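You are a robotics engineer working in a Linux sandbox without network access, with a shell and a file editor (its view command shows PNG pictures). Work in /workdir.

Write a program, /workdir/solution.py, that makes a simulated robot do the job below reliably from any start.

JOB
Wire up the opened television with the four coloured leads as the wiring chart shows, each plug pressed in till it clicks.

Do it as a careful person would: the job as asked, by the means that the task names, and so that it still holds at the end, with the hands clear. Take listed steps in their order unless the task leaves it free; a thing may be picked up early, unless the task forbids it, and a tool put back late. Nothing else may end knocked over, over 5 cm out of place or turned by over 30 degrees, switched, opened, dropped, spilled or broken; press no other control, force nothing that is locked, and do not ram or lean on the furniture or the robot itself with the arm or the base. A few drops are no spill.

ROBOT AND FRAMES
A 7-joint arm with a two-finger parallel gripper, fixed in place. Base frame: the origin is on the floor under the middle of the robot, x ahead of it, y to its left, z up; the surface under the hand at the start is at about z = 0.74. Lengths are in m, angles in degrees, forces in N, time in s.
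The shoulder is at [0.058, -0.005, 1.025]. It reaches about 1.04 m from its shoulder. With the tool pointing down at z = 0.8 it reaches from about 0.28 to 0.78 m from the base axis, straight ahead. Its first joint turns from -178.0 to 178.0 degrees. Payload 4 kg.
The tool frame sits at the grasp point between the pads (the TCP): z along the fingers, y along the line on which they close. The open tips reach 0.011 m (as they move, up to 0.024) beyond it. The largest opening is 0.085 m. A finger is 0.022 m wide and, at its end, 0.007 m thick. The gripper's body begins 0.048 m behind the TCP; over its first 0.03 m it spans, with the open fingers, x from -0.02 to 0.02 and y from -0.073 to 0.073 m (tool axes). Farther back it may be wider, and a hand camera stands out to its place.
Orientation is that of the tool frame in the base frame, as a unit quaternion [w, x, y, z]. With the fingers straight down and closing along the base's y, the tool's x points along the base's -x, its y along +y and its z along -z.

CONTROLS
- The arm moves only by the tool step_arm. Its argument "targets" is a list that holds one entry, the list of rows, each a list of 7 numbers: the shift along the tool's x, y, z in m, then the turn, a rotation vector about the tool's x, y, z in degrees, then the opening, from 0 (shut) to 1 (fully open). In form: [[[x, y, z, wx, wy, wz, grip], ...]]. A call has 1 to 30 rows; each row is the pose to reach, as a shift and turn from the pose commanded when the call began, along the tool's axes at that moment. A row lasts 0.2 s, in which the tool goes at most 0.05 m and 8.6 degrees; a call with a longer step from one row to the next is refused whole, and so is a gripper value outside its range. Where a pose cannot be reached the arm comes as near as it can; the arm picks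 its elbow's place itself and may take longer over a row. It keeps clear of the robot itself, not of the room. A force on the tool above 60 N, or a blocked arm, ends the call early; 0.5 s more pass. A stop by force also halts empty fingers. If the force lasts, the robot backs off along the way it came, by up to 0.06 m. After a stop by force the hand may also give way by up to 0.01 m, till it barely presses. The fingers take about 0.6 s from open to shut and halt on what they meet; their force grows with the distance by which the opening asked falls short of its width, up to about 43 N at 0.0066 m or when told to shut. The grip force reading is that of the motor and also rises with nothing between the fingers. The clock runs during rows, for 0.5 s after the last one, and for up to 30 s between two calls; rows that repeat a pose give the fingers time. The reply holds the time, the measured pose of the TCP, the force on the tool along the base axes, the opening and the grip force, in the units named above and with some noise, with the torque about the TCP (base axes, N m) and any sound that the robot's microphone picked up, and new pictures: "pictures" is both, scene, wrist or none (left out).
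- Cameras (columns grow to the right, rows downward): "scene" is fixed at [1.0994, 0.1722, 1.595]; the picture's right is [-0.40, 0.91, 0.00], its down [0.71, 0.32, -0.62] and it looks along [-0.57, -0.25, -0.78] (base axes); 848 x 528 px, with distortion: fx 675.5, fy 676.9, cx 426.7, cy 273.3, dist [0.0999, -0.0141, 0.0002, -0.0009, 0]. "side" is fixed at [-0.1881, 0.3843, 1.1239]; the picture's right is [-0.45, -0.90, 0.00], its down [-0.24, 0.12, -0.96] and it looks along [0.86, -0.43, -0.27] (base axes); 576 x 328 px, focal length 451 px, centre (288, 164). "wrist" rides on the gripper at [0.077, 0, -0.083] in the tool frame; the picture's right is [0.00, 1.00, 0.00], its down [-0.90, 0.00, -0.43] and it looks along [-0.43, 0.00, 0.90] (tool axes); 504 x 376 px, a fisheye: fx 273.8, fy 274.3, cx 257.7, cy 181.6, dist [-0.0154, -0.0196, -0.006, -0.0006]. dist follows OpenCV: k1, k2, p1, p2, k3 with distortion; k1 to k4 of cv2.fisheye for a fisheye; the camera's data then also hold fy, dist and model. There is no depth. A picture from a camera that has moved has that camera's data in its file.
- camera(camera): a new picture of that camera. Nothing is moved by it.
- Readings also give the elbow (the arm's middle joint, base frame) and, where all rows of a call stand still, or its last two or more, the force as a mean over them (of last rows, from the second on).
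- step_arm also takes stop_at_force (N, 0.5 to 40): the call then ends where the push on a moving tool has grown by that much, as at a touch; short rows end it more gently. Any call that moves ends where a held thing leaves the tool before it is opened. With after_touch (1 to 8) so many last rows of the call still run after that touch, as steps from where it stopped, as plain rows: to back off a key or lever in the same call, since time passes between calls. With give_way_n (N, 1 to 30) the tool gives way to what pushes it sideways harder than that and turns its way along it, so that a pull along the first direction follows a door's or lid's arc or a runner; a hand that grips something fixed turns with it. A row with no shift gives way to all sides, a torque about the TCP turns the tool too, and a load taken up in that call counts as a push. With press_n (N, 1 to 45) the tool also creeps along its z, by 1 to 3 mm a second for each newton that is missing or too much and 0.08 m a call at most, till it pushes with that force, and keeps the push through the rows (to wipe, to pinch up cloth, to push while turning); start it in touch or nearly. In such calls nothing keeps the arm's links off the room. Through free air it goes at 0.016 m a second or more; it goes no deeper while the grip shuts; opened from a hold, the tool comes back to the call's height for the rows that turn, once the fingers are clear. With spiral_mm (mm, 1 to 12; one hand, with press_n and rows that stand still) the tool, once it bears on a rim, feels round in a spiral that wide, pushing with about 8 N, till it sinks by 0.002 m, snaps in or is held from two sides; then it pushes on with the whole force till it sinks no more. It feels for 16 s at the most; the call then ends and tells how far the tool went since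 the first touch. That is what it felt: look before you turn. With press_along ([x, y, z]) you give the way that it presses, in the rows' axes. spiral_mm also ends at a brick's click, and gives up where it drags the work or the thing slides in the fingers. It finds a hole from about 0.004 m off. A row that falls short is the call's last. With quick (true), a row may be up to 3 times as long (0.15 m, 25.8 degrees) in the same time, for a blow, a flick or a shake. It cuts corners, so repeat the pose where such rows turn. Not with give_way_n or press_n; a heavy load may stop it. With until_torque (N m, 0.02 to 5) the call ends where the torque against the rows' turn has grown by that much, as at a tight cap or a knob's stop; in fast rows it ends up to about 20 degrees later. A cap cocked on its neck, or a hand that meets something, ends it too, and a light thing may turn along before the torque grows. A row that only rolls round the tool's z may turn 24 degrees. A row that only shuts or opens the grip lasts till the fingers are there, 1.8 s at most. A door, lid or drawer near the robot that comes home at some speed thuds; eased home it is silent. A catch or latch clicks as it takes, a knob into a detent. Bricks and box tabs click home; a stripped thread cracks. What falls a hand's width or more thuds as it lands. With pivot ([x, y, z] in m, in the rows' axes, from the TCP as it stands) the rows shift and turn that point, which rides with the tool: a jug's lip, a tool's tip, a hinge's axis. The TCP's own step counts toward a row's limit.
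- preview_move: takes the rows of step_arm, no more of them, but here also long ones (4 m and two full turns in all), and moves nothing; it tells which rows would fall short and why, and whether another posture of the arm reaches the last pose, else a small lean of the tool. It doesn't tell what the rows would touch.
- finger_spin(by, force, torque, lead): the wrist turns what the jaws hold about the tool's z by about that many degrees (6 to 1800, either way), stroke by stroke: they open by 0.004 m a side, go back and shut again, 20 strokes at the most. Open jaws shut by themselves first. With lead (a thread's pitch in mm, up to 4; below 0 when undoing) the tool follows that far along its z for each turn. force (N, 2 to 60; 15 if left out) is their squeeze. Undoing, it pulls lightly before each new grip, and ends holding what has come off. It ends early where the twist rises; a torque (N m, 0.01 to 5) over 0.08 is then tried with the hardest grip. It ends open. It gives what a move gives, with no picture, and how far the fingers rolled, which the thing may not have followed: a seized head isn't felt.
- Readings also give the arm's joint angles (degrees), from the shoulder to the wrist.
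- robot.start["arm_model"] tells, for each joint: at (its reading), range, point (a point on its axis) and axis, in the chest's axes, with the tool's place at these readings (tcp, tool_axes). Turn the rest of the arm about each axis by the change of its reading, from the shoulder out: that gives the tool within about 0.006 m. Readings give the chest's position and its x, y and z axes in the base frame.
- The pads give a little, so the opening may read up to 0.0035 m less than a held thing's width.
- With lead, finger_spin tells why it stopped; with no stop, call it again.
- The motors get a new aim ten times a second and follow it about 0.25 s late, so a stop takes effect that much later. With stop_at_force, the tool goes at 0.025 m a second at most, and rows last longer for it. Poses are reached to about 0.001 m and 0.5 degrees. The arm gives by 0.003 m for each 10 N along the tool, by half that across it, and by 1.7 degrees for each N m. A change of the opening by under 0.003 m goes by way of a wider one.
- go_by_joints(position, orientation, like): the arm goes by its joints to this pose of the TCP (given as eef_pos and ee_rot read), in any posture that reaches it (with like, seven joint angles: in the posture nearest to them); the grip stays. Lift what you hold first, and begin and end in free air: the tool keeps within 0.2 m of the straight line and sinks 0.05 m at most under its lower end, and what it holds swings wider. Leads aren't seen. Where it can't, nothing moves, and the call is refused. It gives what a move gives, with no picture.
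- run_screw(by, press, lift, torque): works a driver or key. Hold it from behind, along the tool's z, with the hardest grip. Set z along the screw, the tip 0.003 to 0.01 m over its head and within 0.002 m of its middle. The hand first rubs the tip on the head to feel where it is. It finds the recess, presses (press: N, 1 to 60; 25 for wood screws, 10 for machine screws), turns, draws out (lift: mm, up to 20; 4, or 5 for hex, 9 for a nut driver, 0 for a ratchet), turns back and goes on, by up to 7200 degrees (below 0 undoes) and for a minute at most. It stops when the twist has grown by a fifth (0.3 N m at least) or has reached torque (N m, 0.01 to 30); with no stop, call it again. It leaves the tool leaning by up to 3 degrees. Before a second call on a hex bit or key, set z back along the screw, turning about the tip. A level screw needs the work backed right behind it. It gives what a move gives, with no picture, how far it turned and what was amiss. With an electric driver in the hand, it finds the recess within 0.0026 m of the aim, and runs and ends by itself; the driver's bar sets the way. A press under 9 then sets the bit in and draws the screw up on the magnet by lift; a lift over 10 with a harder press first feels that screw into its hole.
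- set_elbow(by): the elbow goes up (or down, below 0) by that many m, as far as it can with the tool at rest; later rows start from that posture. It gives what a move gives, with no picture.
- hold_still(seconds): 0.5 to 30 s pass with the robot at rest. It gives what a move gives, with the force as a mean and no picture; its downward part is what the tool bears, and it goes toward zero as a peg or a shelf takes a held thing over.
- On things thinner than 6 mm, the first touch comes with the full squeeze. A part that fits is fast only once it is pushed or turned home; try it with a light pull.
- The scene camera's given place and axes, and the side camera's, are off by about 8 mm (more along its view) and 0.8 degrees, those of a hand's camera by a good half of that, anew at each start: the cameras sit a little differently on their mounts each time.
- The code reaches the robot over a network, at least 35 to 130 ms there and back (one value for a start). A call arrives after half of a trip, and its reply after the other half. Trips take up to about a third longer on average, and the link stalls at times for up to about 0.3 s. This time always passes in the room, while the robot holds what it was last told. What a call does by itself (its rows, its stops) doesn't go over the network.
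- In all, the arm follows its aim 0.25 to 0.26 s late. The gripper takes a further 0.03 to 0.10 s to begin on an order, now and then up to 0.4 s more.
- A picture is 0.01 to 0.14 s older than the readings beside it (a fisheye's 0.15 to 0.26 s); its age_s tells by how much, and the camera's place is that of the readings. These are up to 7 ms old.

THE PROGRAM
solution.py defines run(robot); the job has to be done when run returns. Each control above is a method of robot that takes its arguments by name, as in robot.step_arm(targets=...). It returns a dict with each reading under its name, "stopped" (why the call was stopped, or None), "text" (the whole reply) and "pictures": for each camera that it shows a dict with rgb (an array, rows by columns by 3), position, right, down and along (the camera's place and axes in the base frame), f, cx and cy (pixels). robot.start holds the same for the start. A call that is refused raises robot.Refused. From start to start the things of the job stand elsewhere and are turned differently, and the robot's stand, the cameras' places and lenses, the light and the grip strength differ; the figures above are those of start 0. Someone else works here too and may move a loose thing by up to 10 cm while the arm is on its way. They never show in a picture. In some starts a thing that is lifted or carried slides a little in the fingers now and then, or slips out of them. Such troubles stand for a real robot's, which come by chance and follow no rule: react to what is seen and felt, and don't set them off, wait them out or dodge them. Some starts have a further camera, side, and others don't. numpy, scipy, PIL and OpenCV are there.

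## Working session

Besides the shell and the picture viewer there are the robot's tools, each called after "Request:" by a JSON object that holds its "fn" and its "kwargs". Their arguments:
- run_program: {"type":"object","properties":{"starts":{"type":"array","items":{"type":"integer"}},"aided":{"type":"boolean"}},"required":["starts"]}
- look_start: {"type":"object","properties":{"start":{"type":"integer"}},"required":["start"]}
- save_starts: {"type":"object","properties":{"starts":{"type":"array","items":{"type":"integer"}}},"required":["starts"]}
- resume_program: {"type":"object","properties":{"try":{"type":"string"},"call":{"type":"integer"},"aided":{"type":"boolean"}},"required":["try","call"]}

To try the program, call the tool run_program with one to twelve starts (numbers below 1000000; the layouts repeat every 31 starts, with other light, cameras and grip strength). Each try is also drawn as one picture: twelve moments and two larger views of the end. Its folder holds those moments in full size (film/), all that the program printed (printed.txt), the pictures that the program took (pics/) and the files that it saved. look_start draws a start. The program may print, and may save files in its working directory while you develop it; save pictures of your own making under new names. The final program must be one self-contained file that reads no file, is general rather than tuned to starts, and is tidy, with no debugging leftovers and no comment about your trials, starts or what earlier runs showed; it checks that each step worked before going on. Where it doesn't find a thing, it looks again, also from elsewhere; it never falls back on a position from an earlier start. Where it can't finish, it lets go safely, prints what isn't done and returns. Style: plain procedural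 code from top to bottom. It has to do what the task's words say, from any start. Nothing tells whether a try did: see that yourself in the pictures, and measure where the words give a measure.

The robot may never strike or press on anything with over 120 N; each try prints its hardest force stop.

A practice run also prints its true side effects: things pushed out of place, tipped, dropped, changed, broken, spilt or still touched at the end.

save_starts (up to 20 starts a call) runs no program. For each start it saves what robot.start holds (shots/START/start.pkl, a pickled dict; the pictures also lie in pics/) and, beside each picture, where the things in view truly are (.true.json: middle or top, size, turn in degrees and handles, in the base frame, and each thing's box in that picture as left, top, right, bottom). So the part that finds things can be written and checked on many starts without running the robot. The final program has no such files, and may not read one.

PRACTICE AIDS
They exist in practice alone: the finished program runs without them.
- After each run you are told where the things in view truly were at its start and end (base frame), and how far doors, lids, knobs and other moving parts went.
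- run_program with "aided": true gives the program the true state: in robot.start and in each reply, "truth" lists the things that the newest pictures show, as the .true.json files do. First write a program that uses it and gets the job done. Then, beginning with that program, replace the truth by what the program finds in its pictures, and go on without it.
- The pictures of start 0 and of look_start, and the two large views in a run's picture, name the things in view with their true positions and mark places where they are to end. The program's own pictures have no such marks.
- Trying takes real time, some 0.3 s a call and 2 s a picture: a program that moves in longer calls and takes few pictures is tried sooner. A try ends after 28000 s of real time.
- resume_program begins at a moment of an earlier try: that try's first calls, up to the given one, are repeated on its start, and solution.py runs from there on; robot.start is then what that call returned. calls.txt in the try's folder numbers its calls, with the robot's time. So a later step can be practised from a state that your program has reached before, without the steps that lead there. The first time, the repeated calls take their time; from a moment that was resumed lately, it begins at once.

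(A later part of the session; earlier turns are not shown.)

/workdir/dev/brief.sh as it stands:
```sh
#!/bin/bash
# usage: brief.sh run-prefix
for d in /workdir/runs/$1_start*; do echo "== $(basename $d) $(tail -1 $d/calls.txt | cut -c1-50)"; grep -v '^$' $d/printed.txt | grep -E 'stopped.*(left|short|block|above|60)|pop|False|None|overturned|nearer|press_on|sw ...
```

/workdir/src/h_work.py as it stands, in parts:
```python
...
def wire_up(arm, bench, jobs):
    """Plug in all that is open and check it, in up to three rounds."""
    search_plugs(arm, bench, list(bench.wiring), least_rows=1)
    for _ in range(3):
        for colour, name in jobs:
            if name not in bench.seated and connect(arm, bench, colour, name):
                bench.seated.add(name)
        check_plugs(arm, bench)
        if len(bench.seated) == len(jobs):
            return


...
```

Request:
{"fn": "run_program", "kwargs": {"starts": [101,108,115,122,129,136,143,150], "aided": true}}

```text
start 101: the program ran to its end; ended at 345 s after 148 calls; force stops 0; side effects: none; picture: runs/022_start101/film.png
truly, at the start (base frame, m): orange lead middle [0.488, 0.639, 0.747]; orange plug middle [0.558, 0.607, 0.758], turned -135.0 degrees; orange plug middle [0.521, 0.57, 0.758], turned -135.0 degrees; red lead middle [0.4, 0.552, 0.747]; red plug middle [0.469, 0.519, 0.758], turned -135.0 degrees; red plug middle [0.432, 0.482, 0.758], turned -135.0 degrees; blue lead middle [0.311, 0.463, 0.747]; blue plug middle [0.381, 0.43, 0.758], turned -135.0 degrees; blue plug middle [0.344, 0.394, 0.758], turned -135.0 degrees; yellow lead middle [0.223, 0.374, 0.747]; yellow plug middle [0.292, 0.342, 0.758], turned -135.0 degrees; yellow plug middle [0.256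, 0.305, 0.758], turned -135.0 degrees; opened television middle [0.555, 0.325, 0.762], turned -136.0 degrees
truly, at the end (base frame, m): orange lead middle [0.622, 0.515, 0.768]; orange plug middle [0.704, 0.438, 0.785], turned -137.0 degrees; orange plug middle [0.588, 0.473, 0.786], turned -136.0 degrees; red lead middle [0.447, 0.436, 0.767]; red plug middle [0.533, 0.422, 0.785], turned -136.0 degrees; red plug middle [0.461, 0.352, 0.784], turned -136.0 degrees; blue lead middle [0.499, 0.35, 0.774]; blue plug middle [0.59, 0.303, 0.785], turned -138.0 degrees; blue plug middle [0.495, 0.288, 0.785], turned -137.0 degrees; yellow lead middle [0.364, 0.272, 0.77]; yellow plug middle [0.406, 0.301, 0.785], turned -136.0 degrees; yellow plug middle [0.438, 0.185, 0.785], turned -136.0 degrees; opened television middle [0.555, 0.325, 0.762], turned -136.0 degrees; wiring chart middle [0.766, 0.173, 0.873], turned -135.0 degrees

start 108: the program ran to its end; ended at 338 s after 143 calls; force stops 0; side effects: none; picture: runs/022_start108/film.png
truly, at the start (base frame, m): orange lead middle [0.747, 0.057, 0.747]; orange plug middle [0.774, -0.015, 0.758], turned 180.0 degrees; orange plug middle [0.721, -0.015, 0.758], turned -180.0 degrees; red lead middle [0.623, 0.057, 0.747]; red plug middle [0.649, -0.015, 0.758], turned 180.0 degrees; red plug middle [0.596, -0.015, 0.758], turned -180.0 degrees; blue lead middle [0.498, 0.057, 0.747]; blue plug middle [0.524, -0.015, 0.758], turned 180.0 degrees; blue plug middle [0.471, -0.015, 0.758], turned -180.0 degrees; yellow lead middle [0.372, 0.057, 0.747]; yellow plug middle [0.399, -0.015, 0.758], turned 180.0 degrees; yellow plug middle [0.346, -0.015, 0.758], turned -180.0 degrees
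truly, at the end (base frame, m): orange lead middle [0.721, -0.1, 0.768]; orange plug middle [0.729, -0.211, 0.785], turned -180.0 degrees; orange plug middle [0.667, -0.107, 0.785], turned -179.0 degrees; red lead middle [0.538, -0.04, 0.767]; red plug middle [0.592, -0.109, 0.785], turned -179.0 degrees; red plug middle [0.492, -0.111, 0.785], turned -179.0 degrees; blue lead middle [0.519, -0.138, 0.774]; blue plug middle [0.555, -0.235, 0.785], turned -180.0 degrees; blue plug middle [0.473, -0.181, 0.785], turned -179.0 degrees; yellow lead middle [0.364, -0.107, 0.768]; yellow plug middle [0.417, -0.113, 0.784], turned -178.0 degrees; yellow plug middle [0.362, -0.219, 0.784], turned -179.0 degrees; opened television middle [0.544, -0.195, 0.762], turned -179.0 degrees; wiring chart middle [0.585, -0.451, 0.873], turned 179.0 degrees

start 115: the program ran to its end; ended at 316 s after 145 calls; force stops 0; side effects: none; picture: runs/022_start115/film.png
truly, at the start (base frame, m): orange lead middle [0.747, 0.107, 0.747]; orange plug middle [0.774, 0.035, 0.758], turned 180.0 degrees; orange plug middle [0.721, 0.035, 0.758], turned -180.0 degrees; red lead middle [0.623, 0.107, 0.747]; red plug middle [0.649, 0.035, 0.758], turned 180.0 degrees; red plug middle [0.596, 0.035, 0.758], turned -180.0 degrees; blue lead middle [0.498, 0.107, 0.747]; blue plug middle [0.524, 0.035, 0.758], turned 180.0 degrees; blue plug middle [0.471, 0.035, 0.758], turned -180.0 degrees; yellow lead middle [0.372, 0.107, 0.747]; yellow plug middle [0.399, 0.035, 0.758], turned 180.0 degrees; yellow plug middle [0.346, 0.035, 0.758], turned -180.0 degrees
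truly, at the end (base frame, m): orange lead middle [0.693, -0.05, 0.768]; orange plug middle [0.7, -0.161, 0.785], turned 180.0 degrees; orange plug middle [0.639, -0.056, 0.784], turned 180.0 degrees; red lead middle [0.511, 0.013, 0.767]; red plug middle [0.564, -0.057, 0.785], turned 180.0 degrees; red plug middle [0.464, -0.057, 0.785], turned 180.0 degrees; blue lead middle [0.491, -0.085, 0.774]; blue plug middle [0.524, -0.181, 0.785], turned 180.0 degrees; blue plug middle [0.444, -0.127, 0.785], turned 179.0 degrees; yellow lead middle [0.336, -0.05, 0.77]; yellow plug middle [0.389, -0.057, 0.785], turned -179.0 degrees; yellow plug middle [0.332, -0.163, 0.785], turned -179.0 degrees; opened television middle [0.514, -0.142, 0.762], turned -180.0 degrees; wiring chart middle [0.638, -0.447, 0.873], turned -175.0 degrees

start 122: the program ran to its end; ended at 1361 s after 558 calls; force stops 0; side effects: none; picture: runs/022_start122/film.png
truly, at the start (base frame, m): orange lead middle [0.747, 0.107, 0.747]; orange plug middle [0.774, 0.035, 0.758], turned 180.0 degrees; orange plug middle [0.722, 0.035, 0.758], turned -180.0 degrees; red lead middle [0.623, 0.107, 0.747]; red plug middle [0.649, 0.035, 0.758], turned 180.0 degrees; red plug middle [0.597, 0.035, 0.758], turned -180.0 degrees; blue lead middle [0.498, 0.107, 0.747]; blue plug middle [0.524, 0.035, 0.758], turned 180.0 degrees; blue plug middle [0.472, 0.035, 0.758], turned -180.0 degrees; yellow lead middle [0.372, 0.107, 0.747]; yellow plug middle [0.399, 0.035, 0.758], turned 180.0 degrees; yellow plug middle [0.347, 0.035, 0.758], turned -180.0 degrees; opened television middle [0.559, -0.144, 0.762], turned 174.0 degrees; wiring chart middle [0.554, -0.435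, 0.873], turned -174.0 degrees
truly, at the end (base frame, m): orange lead middle [0.714, -0.065, 0.792]; orange plug middle [0.693, -0.072, 0.785], turned 173.0 degrees; orange plug middle [0.741, -0.171, 0.789], turned 114.0 degrees; red lead middle [0.574, 0.01, 0.767]; red plug middle [0.618, -0.064, 0.785], turned 175.0 degrees; red plug middle [0.519, -0.054, 0.785], turned 173.0 degrees; blue lead middle [0.542, -0.085, 0.774]; blue plug middle [0.566, -0.185, 0.785], turned 172.0 degrees; blue plug middle [0.492, -0.122, 0.785], turned 174.0 degrees; yellow lead middle [0.391, -0.035, 0.768]; yellow plug middle [0.444, -0.047, 0.785], turned 176.0 degrees; yellow plug middle [0.376, -0.146, 0.785], turned 176.0 degrees; opened television middle [0.56, -0.144, 0.762], turned 174.0 degrees; wiring chart middle [0.554, -0.435, 0.873], turned -174.0 degrees

start 129: the program ran to its end; ended at 344 s after 152 calls; force stops 0; side effects: none; picture: runs/022_start129/film.png
truly, at the start (base frame, m): orange lead middle [0.747, 0.057, 0.747]; orange plug middle [0.774, -0.015, 0.758], turned 180.0 degrees; orange plug middle [0.721, -0.015, 0.758], turned -180.0 degrees; red lead middle [0.623, 0.057, 0.747]; red plug middle [0.649, -0.015, 0.758], turned 180.0 degrees; red plug middle [0.596, -0.015, 0.758], turned -180.0 degrees; blue lead middle [0.498, 0.057, 0.747]; blue plug middle [0.524, -0.015, 0.758], turned 180.0 degrees; blue plug middle [0.471, -0.015, 0.758], turned -180.0 degrees; yellow lead middle [0.372, 0.057, 0.747]; yellow plug middle [0.399, -0.015, 0.758], turned 180.0 degrees; yellow plug middle [0.346, -0.015, 0.758], turned -180.0 degrees; opened television middle [0.576, -0.213, 0.762], turned 177.0 degrees
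truly, at the end (base frame, m): orange lead middle [0.759, -0.13, 0.768]; orange plug middle [0.76, -0.242, 0.785], turned 177.0 degrees; orange plug middle [0.705, -0.134, 0.785], turned 177.0 degrees; red lead middle [0.581, -0.058, 0.768]; red plug middle [0.63, -0.13, 0.785], turned 177.0 degrees; red plug middle [0.531, -0.126, 0.785], turned 177.0 degrees; blue lead middle [0.555, -0.155, 0.774]; blue plug middle [0.584, -0.253, 0.785], turned 176.0 degrees; blue plug middle [0.507, -0.194, 0.785], turned 177.0 degrees; yellow lead middle [0.404, -0.111, 0.77]; yellow plug middle [0.455, -0.122, 0.785], turned 178.0 degrees; yellow plug middle [0.393, -0.224, 0.785], turned 178.0 degrees; opened television middle [0.576, -0.213, 0.762], turned 177.0 degrees; wiring chart middle [0.59, -0.497, 0.873], turned 172.0 degrees

start 136: the program ran to its end; ended at 344 s after 151 calls; force stops 0; side effects: none; picture: runs/022_start136/film.png
truly, at the start (base frame, m): orange lead middle [0.747, 0.057, 0.747]; orange plug middle [0.774, -0.015, 0.758], turned 180.0 degrees; orange plug middle [0.721, -0.015, 0.758], turned -180.0 degrees; red lead middle [0.623, 0.057, 0.747]; red plug middle [0.649, -0.015, 0.758], turned 180.0 degrees; red plug middle [0.596, -0.015, 0.758], turned -180.0 degrees; blue lead middle [0.498, 0.057, 0.747]; blue plug middle [0.524, -0.015, 0.758], turned 180.0 degrees; blue plug middle [0.471, -0.015, 0.758], turned -180.0 degrees; yellow lead middle [0.372, 0.057, 0.747]; yellow plug middle [0.399, -0.015, 0.758], turned 180.0 degrees; yellow plug middle [0.346, -0.015, 0.758], turned -180.0 degrees; opened television middle [0.554, -0.202, 0.762], turned 176.0 degrees
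truly, at the end (base frame, m): orange lead middle [0.739, -0.125, 0.768]; orange plug middle [0.737, -0.236, 0.785], turned 175.0 degrees; orange plug middle [0.685, -0.127, 0.785], turned 174.0 degrees; red lead middle [0.564, -0.048, 0.767]; red plug middle [0.61, -0.121, 0.785], turned 176.0 degrees; red plug middle [0.51, -0.114, 0.784], turned 175.0 degrees; blue lead middle [0.535, -0.144, 0.774]; blue plug middle [0.56, -0.243, 0.785], turned 174.0 degrees; blue plug middle [0.485, -0.182, 0.784], turned 175.0 degrees; yellow lead middle [0.385, -0.097, 0.77]; yellow plug middle [0.436, -0.108, 0.785], turned 176.0 degrees; yellow plug middle [0.371, -0.208, 0.785], turned 176.0 degrees; opened television middle [0.554, -0.202, 0.762], turned 176.0 degrees; wiring chart middle [0.66, -0.484, 0.873], turned 174.0 degrees

start 143: the program ran to its end; ended at 343 s after 146 calls; force stops 0; side effects: none; picture: runs/022_start143/film.png
truly, at the start (base frame, m): orange lead middle [0.747, 0.157, 0.747]; orange plug middle [0.774, 0.085, 0.758], turned 180.0 degrees; orange plug middle [0.722, 0.085, 0.758], turned -180.0 degrees; red lead middle [0.623, 0.157, 0.747]; red plug middle [0.649, 0.085, 0.758], turned 180.0 degrees; red plug middle [0.597, 0.085, 0.758], turned -180.0 degrees; blue lead middle [0.498, 0.157, 0.747]; blue plug middle [0.524, 0.085, 0.758], turned 180.0 degrees; blue plug middle [0.472, 0.085, 0.758], turned -180.0 degrees; yellow lead middle [0.372, 0.157, 0.747]; yellow plug middle [0.399, 0.085, 0.758], turned 180.0 degrees; yellow plug middle [0.347, 0.085, 0.758], turned -180.0 degrees
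truly, at the end (base frame, m): orange lead middle [0.686, 0.005, 0.768]; orange plug middle [0.692, -0.105, 0.784], turned 180.0 degrees; orange plug middle [0.629, -0.001, 0.785], turned -180.0 degrees; red lead middle [0.501, 0.066, 0.767]; red plug middle [0.554, -0.003, 0.785], turned -180.0 degrees; red plug middle [0.454, -0.005, 0.785], turned -180.0 degrees; blue lead middle [0.482, -0.033, 0.774]; blue plug middle [0.517, -0.129, 0.785], turned -180.0 degrees; blue plug middle [0.436, -0.076, 0.784], turned -179.0 degrees; yellow lead middle [0.327, -0.001, 0.77]; yellow plug middle [0.379, -0.007, 0.785], turned -179.0 degrees; yellow plug middle [0.325, -0.113, 0.785], turned -179.0 degrees; opened television middle [0.506, -0.089, 0.762], turned -179.0 degrees; wiring chart middle [0.522, -0.421, 0.873], turned 178.0 degrees

start 150: the program ran to its end; ended at 358 s after 146 calls; force stops 0; side effects: none; picture: runs/022_start150/film.png
truly, at the start (base frame, m): orange lead middle [0.747, -0.043, 0.747]; orange plug middle [0.773, -0.115, 0.758], turned 180.0 degrees; orange plug middle [0.721, -0.115, 0.758], turned -180.0 degrees; red lead middle [0.623, -0.043, 0.747]; red plug middle [0.648, -0.115, 0.758], turned 180.0 degrees; red plug middle [0.596, -0.115, 0.758], turned -180.0 degrees; blue lead middle [0.498, -0.043, 0.747]; blue plug middle [0.523, -0.115, 0.758], turned 180.0 degrees; blue plug middle [0.471, -0.115, 0.758], turned -180.0 degrees; yellow lead middle [0.372, -0.043, 0.747]; yellow plug middle [0.398, -0.115, 0.758], turned 180.0 degrees; yellow plug middle [0.346, -0.115, 0.758], turned -180.0 degrees; opened television middle [0.521, -0.322, 0.762], turned -178.0 degrees
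truly, at the end (base frame, m): orange lead middle [0.697, -0.225, 0.768]; orange plug middle [0.707, -0.335, 0.785], turned -178.0 degrees; orange plug middle [0.643, -0.232, 0.785], turned -178.0 degrees; red lead middle [0.511, -0.168, 0.767]; red plug middle [0.568, -0.235, 0.784], turned -179.0 degrees; red plug middle [0.468, -0.238, 0.785], turned -178.0 degrees; blue lead middle [0.493, -0.266, 0.774]; blue plug middle [0.532, -0.361, 0.785], turned -179.0 degrees; blue plug middle [0.451, -0.309, 0.785], turned -178.0 degrees; yellow lead middle [0.343, -0.235, 0.77]; yellow plug middle [0.393, -0.241, 0.785], turned -177.0 degrees; yellow plug middle [0.34, -0.348, 0.784], turned -178.0 degrees; opened television middle [0.521, -0.322, 0.762], turned -178.0 degrees; wiring chart middle [0.636, -0.581, 0.873], turned 178.0 degrees
```

```bash
cd /workdir && bash dev/brief.sh 022 | grep -v "start122" | awk '/^==/{c=0} {c++; if(c<6) print}' | head -40; echo ------; grep -v '^$' runs/022_start122/printed.txt | grep -v "heard: snap" | awk '/plug_in yellow SPEAKER/{f=1} f' | cut -c1-175 | sed 's/search_plugs//; s/[()]//g' | head -48
```

```text
== 022_start101 148 344.9 s step_arm
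#127 t295 press_on_head True
== 022_start108 143 337.7 s step_arm
#105 t252 press_on_head True
#142 t334 press_on_head True
== 022_start115 145 316.4 s step_arm
#117 t255 press_on_head True
#120 t263 pick_up orange LED misses 0 -> None w 0.0287
#195 t449 press_on_head False
#195 t449 plug_in orange LIGHT False err [-24.4   3.7  11.9] yaw 72 tilt 0/90
== 022_start129 152 344.1 s step_arm
#146 t324 press_on_head True
== 022_start136 151 344.3 s step_arm
#33 t108 press_on_head True
== 022_start143 146 343.2 s step_arm
#32 t105 press_on_head True
#140 t326 press_on_head True
== 022_start150 146 357.7 s step_arm
#104 t256 press_on_head True
#140 t339 press_on_head True
------
#117 t255 plug_in yellow SPEAKER True err [-0.7  0.2 -0.1] yaw 0 tilt 0/0
#120 t263 fit_plug orange n2 s0.65 c0.14 l0.12 err [-11.6  10.6  26.9] yaw -3 tilt 15/0
#120 t263 pick_up orange LED misses 0 -> None w 0.0287
#141 t316  {'orange': [0.79, 0.2, 0.48, [-0.195, -0.199, -0.017]]}
#143 t324 fit_plug orange n2 s0.82 c0.26 l0.67 err [-0.2  0.  -1.6] yaw 1 tilt 3/0
#144 t327 fit_plug orange n3 s0.84 c0.27 l0.64 err [ 0.1  0.1 -0.8] yaw 0 tilt 1/0
#149 t334 pick_up orange LED misses 0 -> 0.018, [0.0, -0.5, 20.8] w 0.0182
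#150 t337 fit_held_plug c0.22 shift [-0.   0.9 -0.6] tilt [0. 0.] | nominal err [ 0.3 -0.3 -1.6] yaw 1 tilt 0/1 | fit err [ 0.3  0.6 -2.3] yaw 1 tilt 0/1
#150 t337 bring_to_socket [-0.1 -0.3  0. ]
#156 t346 plug_in orange LED True err [ 0.6 -0.2 -1.1] yaw 0 tilt 0/1
#165 t367  {'orange': [1.01, 0.5, 0.56, [-0.145, -0.142, -0.028]]}
#167 t374 fit_plug orange n2 s1.20 c0.67 l0.69 err [ 3.2 -0.1 -5.7] yaw 30 tilt 35/61
#168 t380 fit_plug orange n3 s1.13 c0.59 l0.68 err [ 4.1 -0.1 -4.4] yaw 30 tilt 34/61
#172 t385 pick_up orange LIGHT misses 0 -> 0.012, [1.5, -0.0, 25.3] w 0.0122
#173 t390 fit_held_plug c0.22 shift [-2.3  0.  -1.5] tilt [0. 5.] | nominal err [ 3.3 -0.3 -2.7] yaw -170 tilt 0/120 | fit err [ 0.9 -0.3 -4.2] yaw -170 tilt 5/120
#173 t390 bring_to_socket [-0.7 -0.2  0. ]
#181 t414 fit_held_plug c0.18 shift [0.4 0.1 0.3] tilt [-0. -4.] | nominal err [ 0.1  0.4 -4.7] yaw -179 tilt 0/110 | fit err [ 0.5  0.5 -4.4] yaw -179 tilt 4/110
#182 t416 fit_held_plug c0.12 shift [ 1.5 -0.   1.1] tilt [0. 6.] | nominal err [ 0.3 -0.3 -4.1] yaw -179 tilt 0/110 | fit err [ 1.6 -0.3 -2.8] yaw -179 tilt 6/110
#182 t416 bring_to_socket [-0.6 -0.8  0. ]
      #188 ['stopped in row 3: it sank and bears again, or is held from t'] F [-0.3, 0.6, 1.1]
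#195 t449 press_on_head False
#195 t449 plug_in orange LIGHT False err [-24.4   3.7  11.9] yaw 72 tilt 0/90
#204 t471  {'orange': [1.01, 0.49, 0.56, [-0.157, 0.017, -0.008]]}
#206 t479 fit_plug orange n2 s0.90 c0.43 l0.63 err [ 3.8 -0.3 -5.3] yaw 91 tilt 11/90
#206 t479 overturned_by 100 err [ 3.8 -0.3 -5.3] yaw 91 tilt 11/90
#207 t485 fit_plug orange n3 s0.89 c0.46 l0.52 err [ 4.   0.2 -6.1] yaw 89 tilt 10/90
#211 t491 roll_back misses 1
#211 t491 pick_up orange LIGHT misses 1 -> None w 0.023
#220 t514  {'orange': [1.0, 0.47, 0.54, [-0.157, 0.017, -0.008]]}
#222 t523 fit_plug orange n2 s0.95 c0.49 l0.66 err [ 4.8  0.3 -6.4] yaw 87 tilt 15/90
#223 t526 fit_plug orange n3 s0.96 c0.52 l0.64 err [ 4.4  0.3 -6. ] yaw 87 tilt 12/90
#227 t531 pick_up orange LIGHT misses 0 -> 0.012, [11.4, -0.0, 24.1] w 0.012
#228 t534 fit_held_plug c0.58 shift [-0.4 -0.  -0.1] tilt [0. 3.] | nominal err [ 5.1  0.4 -5. ] yaw 169 tilt 0/96 | fit err [ 4.6  0.4 -4.8] yaw 169 tilt 3/96
#228 t534 bring_to_socket [-0.  -1.4  0. ]
#241 t561 press_on_head False
#241 t561 plug_in orange LIGHT False err [ 2.8 23.4 10.9] yaw 24 tilt 0/82
#250 t586  {'orange': [0.97, 0.5, 0.53, [-0.186, -0.002, -0.009]]}
#252 t597 fit_plug orange n2 s1.00 c0.51 l0.77 err [ 4.1  1.3 -6.1] yaw 58 tilt 16/82
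#253 t600 fit_plug orange n3 s0.97 c0.54 l0.63 err [ 4.   1.2 -6.2] yaw 59 tilt 16/82
      #257 ['stopped in row 5: the force on the tool changed by as much a'] F [-1.1, 0.4, 0.9]
#259 t608 pick_up orange LIGHT misses 1 -> None w 0.0233
#268 t632  {'orange': [0.98, 0.49, 0.53, [-0.185, -0.002, -0.008]]}
#270 t641 fit_plug orange n2 s0.98 c0.47 l0.68 err [ 3.8  0.8 -6.5] yaw 61 tilt 21/84
#271 t644 fit_plug orange n3 s0.94 c0.47 l0.65 err [ 3.6  0.4 -5.5] yaw 62 tilt 15/84
#276 t651 pick_up orange LIGHT misses 0 -> 0.018, [0.0, -9.6, 27.9] w 0.0174
#277 t654 fit_held_plug c0.38 shift [-0.   0.1 -0. ] tilt [6. 0.] | nominal err [ 3.3  0.4 -4.3] yaw -10 tilt 0/85 | fit err [ 3.3  0.5 -4.4] yaw -10 tilt 6/85
#277 t654 bring_to_socket [-0.2 -0.9  0. ]
#290 t690 press_on_head False
```

```bash
cd /workdir; ls; ls runs | tail -20; wc -l src/*.py dev/*; cat src/a_head.py src/b_geom.py
```

```text
dev
pics
runs
shots
solution.py
src
src_bak_1
start0
view
017_start5
018_start21
018_start5
018_start9
019_start14
019_start28
019_start5
019_start9
020_start14
020_start16
021_start14
021_start16
022_start101
022_start108
022_start115
022_start122
022_start129
022_start136
022_start143
022_start150
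    58 src/a_head.py
   124 src/b_geom.py
   109 src/c_tv.py
    69 src/d_colour.py
   173 src/e_plug.py
   128 src/f_move.py
   142 src/g_look.py
   337 src/h_work.py
    54 dev/base.py
     3 dev/brief.sh
     3 dev/cal0.pkl
    41 dev/cam.py
    24 dev/drops.py
    38 dev/ex1.py
    34 dev/ex2.py
    20 dev/ex3.py
   104 dev/ex4.py
   120 dev/ex5.py
    16 dev/far.py
    28 dev/flip.py
    23 dev/lib.py
    24 dev/mkbands.py
     8 dev/mkresume.py
    17 dev/mont.py
    12 dev/mont2.py
    13 dev/resume.py
    14 dev/sheet.py
    24 dev/shift.py
    11 dev/t1.py
     9 dev/t10.py
     7 dev/t11.py
    11 dev/t12.py
    20 dev/t13.py
     5 dev/t14.py
    19 dev/t15.py
    21 dev/t16.py
    10 dev/t17.py
    11 dev/t18.py
     6 dev/t19.py
    47 dev/t2.py
     9 dev/t20.py
    22 dev/t21.py
    32 dev/t22.py
    15 dev/t23.py
    16 dev/t24.py
    21 dev/t25.py
    16 dev/t26.py
    39 dev/t27.py
    27 dev/t28.py
    17 dev/t29.py
    25 dev/t3.py
    25 dev/t30.py
    13 dev/t31.py
    20 dev/t32.py
    18 dev/t33.py
    29 dev/t34.py
    38 dev/t35.py
    21 dev/t36.py
    13 dev/t37.py
    14 dev/t38.py
    13 dev/t39.py
    10 dev/t4.py
     9 dev/t40.py
     8 dev/t41.py
     8 dev/t5.py
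     9 dev/t6.py
    18 dev/t7.py
    36 dev/t8.py
     7 dev/t9.py
    72 dev/wrap.py
    14 dev/yank.py
  2571 total
"""Wire up the opened television as its chart shows.

The program finds the set, calibrates the hand camera on the sockets, reads the
chart, and then takes the plugs one by one from their rail and presses them home.
"""
import re
from itertools import product
from types import SimpleNamespace

import cv2
import numpy as np
from scipy.optimize import least_squares, linear_sum_assignment
from scipy.spatial.transform import Rotation

TABLE_Z = 0.74
UP = np.array([0.0, 0.0, 1.0])

# The set, in its own frame: x along it, y to its back, z from the sockets' tops.
SOCKET_HEIGHT = 0.041
SOCKETS = {
    "LIGHT": (-0.185, 0.020), "LED": (-0.125, -0.085),
    "12V OUT": (-0.050, -0.085), "12V IN": (0.050, -0.085),
    "AUDIO": (0.125, -0.085), "SPEAKER": (0.182, 0.020),
    "VIDEO": (0.070, -0.015), "PANEL": (-0.010, 0.040),
}
SLOT = (0.0135, 0.0062)
BOARD_LEVEL = -0.012
SET_LOOK = [  # left, right, front, back, colour
    (-0.205, 0.205, -0.120, 0.120, (135, 137, 142)),
    (-0.150, -0.022, -0.110, 0.009, (175, 140, 75)),
    (0.024, 0.152, -0.110, 0.009, (40, 100, 55)),
    (-0.059, 0.041, 0.017, 0.082, (40, 65, 120)),
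    (-0.043, -0.020, 0.082, 0.115, (190, 115, 45)),
    (0.005, 0.028, 0.082, 0.115, (190, 115, 45)),
    (0.107, 0.195, 0.052, 0.088, (40, 40, 40)),
    (0.108, 0.134, -0.030, -0.009, (30, 30, 30)),
] + [(x - 0.011, x + 0.011, y - 0.009, y + 0.009, (170, 168, 158)) for x, y in SOCKETS.values()]

# A plug, in its own frame: origin in the middle of its head, the lead leaves along -y.
HEAD = np.array([0.018, 0.012, 0.015])
BLADE = np.array([0.011, 0.003, 0.010])  # width and thickness at its tip, length
BLADE_END = np.array([[0.0, 0.0, -0.0135], [0.012, 0.004, 0.008]])  # middle and size of its outer part
BEVEL = 0.0008
LEAD_LEVEL = -0.0015
TIP_LEVEL = -HEAD[2] / 2 - BLADE[2]
CLEAR_SCORE = 0.73  # of a fit that leaves no doubt

# The hand.
CAMERA_PLACE = np.array([0.077, 0.0, -0.083])
FULL_OPENING = 0.085
FINGER_ROOM = 0.011  # by which the open fingers are wider than a plug
TIP_REACH = 0.0235  # of the nearly shut fingers beyond the TCP
ARM_GIVE = 0.0004  # m for each N along the tool

# Heights over the sockets' tops.
SEAT_LEVEL = 0.009  # of the head of a plug that is home
TRAVEL_HEIGHT = 0.07  # of the TCP with an empty hand
CARRY_HEIGHT = 0.045  # of a carried plug's head


# ---------------------------------------------------------------- geometry

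def about_z(yaw):
    return Rotation.from_euler("z", yaw, degrees=True).as_matrix()


def yaw_of(vector):
    return float(np.degrees(np.arctan2(vector[1], vector[0])))


def wrap(angle):
    return (angle + 180.0) % 360.0 - 180.0


def angle_between(first, second):
    return float(np.degrees(Rotation.from_matrix(first.T @ second).magnitude()))


def hand_down(yaw):
    """Fingers down, closing along a frame's x, with the camera on that frame's +y side."""
    return about_z(yaw) @ np.array([[0.0, 1.0, 0.0], [1.0, 0.0, 0.0], [0.0, 0.0, -1.0]])


def leaned(tool, angle):
    """The tool turned about its closing line; above 0 the camera's side rises."""
    return tool @ Rotation.from_euler("y", angle, degrees=True).as_matrix()


def level_part(vector):
    flat = vector * (1, 1, 0)
    return flat / np.linalg.norm(flat)


def at_height(place, z):
    return np.array([place[0], place[1], z])


def on_set(tv, x, y, z=0.0):
    return tv.origin + about_z(tv.yaw) @ np.array([x, y, z])


def project(pic, points):
    """Pixels of points in the base frame."""
    x, y, z = np.moveaxis((np.asarray(points) - pic.place) @ pic.axes, -1, 0)
    d = pic.dist
    if pic.fisheye:
        r = np.hypot(x, y) + 1e-12
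        t = np.minimum(np.arctan2(r, z), 1.35)
        t2 = t * t
        k = t * (1 + t2 * (d[0] + t2 * (d[1] + t2 * (d[2] + t2 * d[3])))) / r
        u, v = x * k, y * k
    else:
        z = np.maximum(z, 1e-3)
        u, v = np.clip(x / z, -1.2, 1.2), np.clip(y / z, -1.2, 1.2)
        r2 = u * u + v * v
        k = 1 + r2 * (d[0] + r2 * (d[1] + r2 * d[4]))
        u, v = (u * k + 2 * d[2] * u * v + d[3] * (r2 + 2 * u * u),
                v * k + 2 * d[3] * u * v + d[2] * (r2 + 2 * v * v))
    return np.stack([pic.fx * u + pic.cx, pic.fy * v + pic.cy], -1)


def make_picture(data):
    return SimpleNamespace(
        rgb=np.asarray(data["rgb"], np.float32), place=np.array(data["position"], float),
        axes=np.column_stack([data["right"], data["down"], data["along"]]),
        fx=data["f"], fy=data.get("fy", data["f"]), cx=data["cx"], cy=data["cy"],
        dist=data.get("dist", np.zeros(5)), fisheye=data.get("model") == "fisheye", tcp=None)


def make_hand_picture(reply, mount):
    pic = make_picture(reply["pictures"]["wrist"])
    pic.tcp, pic.tool = measured_pose(reply)
    pic.given_axes, pic.opening = pic.axes, reply["gripper_width"]
    return remount(pic, mount)


def remount(pic, mount):
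    """The hand picture with the camera's mounting error (shift, rotation vector) taken out."""
    new = SimpleNamespace(**vars(pic))
    new.place = pic.tcp + pic.tool @ (CAMERA_PLACE + mount[:3])
    new.axes = pic.given_axes @ Rotation.from_rotvec(mount[3:]).as_matrix()
    return new


def measured_pose(reply):
    w, x, y, z = reply["ee_rot"]
    return np.array(reply["eef_pos"], float), Rotation.from_quat([x, y, z, w]).as_matrix()


def in_view(pic, points):
    """Which points the picture shows: inside its frame and not behind the fingers."""
    u, v = np.moveaxis(project(pic, points), -1, 0)
    rows, cols = pic.rgb.shape[:2]
    seen = (u > 1) & (u < cols - 2) & (v > 1) & (v < rows - 2)
    if pic.fisheye:
        seen &= np.hypot(u - pic.cx, v - pic.cy) < 0.97 * pic.fx
    if pic.tcp is not None:
        eye = (pic.place - pic.tcp) @ pic.tool
        ray = (np.asarray(points) - pic.place) @ pic.tool
        reach = (0.013 - eye[0]) / np.minimum(ray[..., 0], -1e-6)
        side, depth = np.abs(eye[1] + reach * ray[..., 1]), eye[2] + reach * ray[..., 2]
        tips = 0.027 - 0.012 * (pic.opening / FULL_OPENING) ** 2
        outer = pic.opening / 2 + 0.016 + np.maximum(tips - depth, 0)
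        between = (1.4 * side < pic.opening / 2 - 0.002) & (depth > -0.022)
        seen &= ~((reach < 1) & (depth < tips) & (side < outer)) | between
    return seen


def grid(centre, axes, size, step):
    """Points of a plane patch; columns run along the frame's x and rows along its y."""
    xs, ys = (np.arange(-n, n + 1) * step for n in np.rint(np.array(size) / 2 / step))
    return centre + xs[None, :, None] * axes[:, 0] + ys[:, None, None] * axes[:, 1]


def sample(image, pixels):
    flat = pixels.reshape(len(pixels), -1, 2).astype(np.float32)
    values = cv2.remap(image, flat[..., 0], flat[..., 1], cv2.INTER_LINEAR, borderMode=cv2.BORDER_REPLICATE)
    return values.reshape(pixels.shape[:-1] + image.shape[2:])


def colours_at(pic, points):
    return sample(pic.rgb, project(pic, points))
```

```bash
cd /workdir; cat src/c_tv.py src/d_colour.py
```

```text
# ---------------------------------------------------------------- finding the set

def tone(rgb):
    """Brightness and two colour ratios as logarithms, so that the light only shifts them."""
    r, g, b = np.moveaxis(np.log(np.asarray(rgb, np.float32) + 12), -1, 0)
    return np.stack([0.2 * (r + g + b), r - g, b - g], -1).astype(np.float32)


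def paint(look, yaw, step):
    """A pattern of rectangles turned by yaw: its tones and where it is defined."""
    span = 2 * np.hypot(look[0][1], look[0][3])
    x, y, _ = np.moveaxis(grid(np.zeros(3), about_z(-yaw), (span, span), step), -1, 0)
    tones, mask = np.zeros(x.shape + (3,), np.float32), None
    for left, right, front, back, colour in look:
        cover = (np.clip(np.minimum(x - left, right - x) / step + 0.5, 0, 1)
                 * np.clip(np.minimum(y - front, back - y) / step + 0.5, 0, 1))[..., None]
        if mask is None:
            mask, cover = (cover[..., 0] > 0.5).astype(np.float32), 1
        tones += cover * (tone(colour) - tones)
    return tones, mask


def match_look(pic, look, centre, axes, reach, yaws, step, least_seen=0.3):
    """Where on a plane a pattern fits the picture best: correlation, place and turn."""
    span = 2 * np.hypot(look[0][1], look[0][3])
    points = grid(centre, axes, (span + 2 * reach,) * 2, step)
    seen = in_view(pic, points).astype(np.float32)
    image = tone(colours_at(pic, points)) * seen[..., None]
    planes = [np.ascontiguousarray(image[..., k]) for k in range(3)]
    power = (image * image).sum(-1)

    def slide(a, b):
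        return cv2.matchTemplate(a, np.ascontiguousarray(b), cv2.TM_CCORR)

    best = (-1.0, centre, 0.0)
    for yaw in yaws:
        tones, mask = paint(look, yaw, step)
        tones = (tones - tones[mask > 0].mean(0)) * mask[..., None]
        count = np.maximum(slide(seen, mask), 1)
        cross, var_image, var_look = 0, slide(power, mask), slide(seen, (tones * tones).sum(-1))
        for k in range(3):
            sum_image, sum_look = slide(planes[k], mask), slide(seen, tones[..., k])
            cross = cross + slide(planes[k], tones[..., k]) - sum_image * sum_look / count
            var_image -= sum_image ** 2 / count
            var_look -= sum_look ** 2 / count
        floor = 0.002 * count
        score = cross / np.sqrt(np.maximum(var_image, floor) * np.maximum(var_look, floor))
        share = count / mask.sum()
        score *= np.where(share < least_seen, 0, np.minimum(share, 1) ** 0.15)
        row, col = np.unravel_index(score.argmax(), score.shape)
        if score[row, col] > best[0]:
            half = mask.shape[0] // 2
            best = (float(score[row, col]), points[row + half, col + half], yaw)
    return best


def match_set(pic, near=None):
    """The set's pose from the colours of its boards, anywhere in reach or round an earlier pose."""
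    level = TABLE_Z + SOCKET_HEIGHT + BOARD_LEVEL if near is None else near.origin[2] + BOARD_LEVEL
    if near is None:
        _, place, yaw = match_look(pic, SET_LOOK, level * UP, np.eye(3), 0.95, np.arange(0, 360, 9), 0.01, 0.6)
    else:
        _, place, yaw = match_look(pic, SET_LOOK, near.origin + BOARD_LEVEL * UP, np.eye(3), 0.15,
                                   near.yaw + np.arange(-36, 37, 4), 0.005)
    score, place, yaw = match_look(pic, SET_LOOK, place, np.eye(3), 0.02, yaw + np.arange(-6, 7), 0.002)
    return SimpleNamespace(origin=place - BOARD_LEVEL * UP, yaw=wrap(yaw), score=score)


def find_slot(pic, guess, yaw, reach):
    """The middle of the dark slot in a socket's white top near a guess, or None."""
    step, axes, size = 0.0004, about_z(yaw), np.array([0.0192, 0.0136])
    corners = guess + np.array([[x, y, 0] for x in (-0.01, 0.01) for y in (-0.007, 0.007)]) @ axes.T
    if not in_view(pic, corners).all():
        return None
    x, y, _ = np.moveaxis(np.abs(grid(np.zeros(3), np.eye(3), size, step)), -1, 0)
    slot = np.clip((SLOT[0] / 2 - x) / step + 0.5, 0, 1) * np.clip((SLOT[1] / 2 - y) / step + 0.5, 0, 1)
    blur = 0.7 * np.linalg.norm(guess - pic.place) / pic.fx / step
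    template = cv2.GaussianBlur((1 - slot).astype(np.float32), (0, 0), blur)
    image = colours_at(pic, grid(guess, axes, size + 2 * reach, step)).min(-1)
    score = cv2.matchTemplate(image, template, cv2.TM_CCOEFF_NORMED)
    row, col = np.unravel_index(score.argmax(), score.shape)
    if score[row, col] < 0.85 or not (0 < row < score.shape[0] - 1 and 0 < col < score.shape[1] - 1):
        return None
    shift = [index + (a - c) / (2 * (a - 2 * b + c) - 1e-9) - (count - 1) / 2 for index, count, (a, b, c) in
             ((col, score.shape[1], score[row, col - 1:col + 2]), (row, score.shape[0], score[row - 1:row + 2, col]))]
    return guess + axes[:, :2] @ shift * step


def find_slots(pic, tv, reach):
    """The pixels of all open slots that a picture shows."""
    found = {name: find_slot(pic, on_set(tv, *place), tv.yaw, reach) for name, place in SOCKETS.items()}
    return {name: project(pic, point) for name, point in found.items() if point is not None}


def calibrate(views, tv):
    """Fit the camera's mounting error and the set's pose to the slots in several pictures."""
    def misfit(x):
        pose = SimpleNamespace(origin=x[6:9], yaw=np.degrees(x[9]))
        errors = [project(remount(pic, x[:6]), [on_set(pose, *SOCKETS[name]) for name in slots])
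                  - list(slots.values()) for pic, slots in views]
        priors = [x[:3] / 0.03, x[3:6] / 0.05, [(x[8] - TABLE_Z - SOCKET_HEIGHT) / 0.005]]
        return np.concatenate([e.ravel() for e in errors] + priors)

    fit = least_squares(misfit, np.r_[np.zeros(6), tv.origin, np.radians(tv.yaw)],
                        loss="soft_l1", f_scale=0.5, x_scale=0.001)
    pose = SimpleNamespace(origin=fit.x[6:9], yaw=float(np.degrees(fit.x[9])))
    return fit.x[:6], pose, float(np.percentile(np.abs(fit.fun), 85))


# ---------------------------------------------------------------- colours and the chart

HUES = {"red": (359, 13), "orange": (25, 11), "yellow": (51, 12), "blue": (220, 22)}  # middle, half width


def colourness(rgb, white, colour):
    """From 0 to 1: how purely pixels show a lead's colour in light of the given white."""
    balanced = (rgb * (white.mean() / white)).astype(np.float32)
    hue, _, value = np.moveaxis(cv2.cvtColor(balanced, cv2.COLOR_RGB2HSV), -1, 0)
    middle, half = HUES[colour]
    window = np.clip(2.0 - 1.5 * np.abs(wrap(hue - middle)) / half, 0, 1)
    return (window * (value - balanced.min(-1)) / (value + 12)).astype(np.float32)


def white_of_sockets(pic, tv):
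    """The colour of the light, from the rims of the sockets."""
    rim = [on_set(tv, x + dx, y + dy) for x, y in SOCKETS.values() for dx in (-0.004, 0.004) for dy in (-0.006, 0.006)]
    colours = colours_at(pic, np.array(rim)[in_view(pic, rim)])
    shares = colours / colours.sum(-1, keepdims=True)
    return np.median(shares, 0) / np.array([1.0, 0.99, 0.93])


def opened(image, width, height):
    return cv2.morphologyEx(image, cv2.MORPH_OPEN, np.ones((int(height) | 1, int(width) | 1), np.uint8))


def strongest_blobs(image, count, radius):
    """(height, row, column) of the highest separate peaks."""
    image, peaks = cv2.GaussianBlur(image, (0, 0), radius / 6), []
    for _ in range(count):
        row, col = np.unravel_index(image.argmax(), image.shape)
        peaks.append((float(image[row, col]), row, col))
        cv2.circle(image, (int(col), int(row)), int(radius), 0, -1)
    return peaks


def read_chart(pic, tv):
    """For each colour the two sockets that the chart joins, or None if it can't be read."""
    step = 0.0015
    axes = about_z(tv.yaw) @ Rotation.from_euler("x", 62, degrees=True).as_matrix()
    points = grid(on_set(tv, 0, 0.27, 0.09), axes, (1.0, 0.6), step)
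    rgb, seen = colours_at(pic, points), in_view(pic, points)
    if seen.mean() < 0.05:
        return None
    darkest = rgb.min(-1) * seen
    paper = np.percentile(darkest[seen], 90)
    white = np.median(rgb[darkest >= paper], 0)
    on_paper = cv2.blur((darkest > 0.5 * paper).astype(np.float32), (31, 31)) > 0.5
    marks, colours = [], []
    for colour in HUES:
        squares = colourness(rgb, white, colour) * seen
        squares = (opened(squares, 7, 7) - opened(squares, 21, 21)) * on_paper
        for height, row, col in strongest_blobs(squares, 2, 20):
            if height < 0.15:
                return None
            marks.append((col, row))
            colours.append(colour)

    # The chart is a plan of the set: its marks have to fall on the sockets.
    marks, plan = np.array(marks, float), np.array(list(SOCKETS.values()))
    scaled = (marks - marks.mean(0)) / marks.std(0) * plan.std(0) + plan.mean(0)
    _, order = linear_sum_assignment(((scaled[:, None] - plan) ** 2).sum(-1))
    warp, _ = cv2.findHomography(marks, plan[order])
    if warp is None or np.abs(cv2.perspectiveTransform(marks[None], warp)[0] - plan[order]).max() > 0.008:
        return None
    names = list(SOCKETS)
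    return {colour: [names[k] for k, c in zip(order, colours) if c == colour] for colour in HUES}
```

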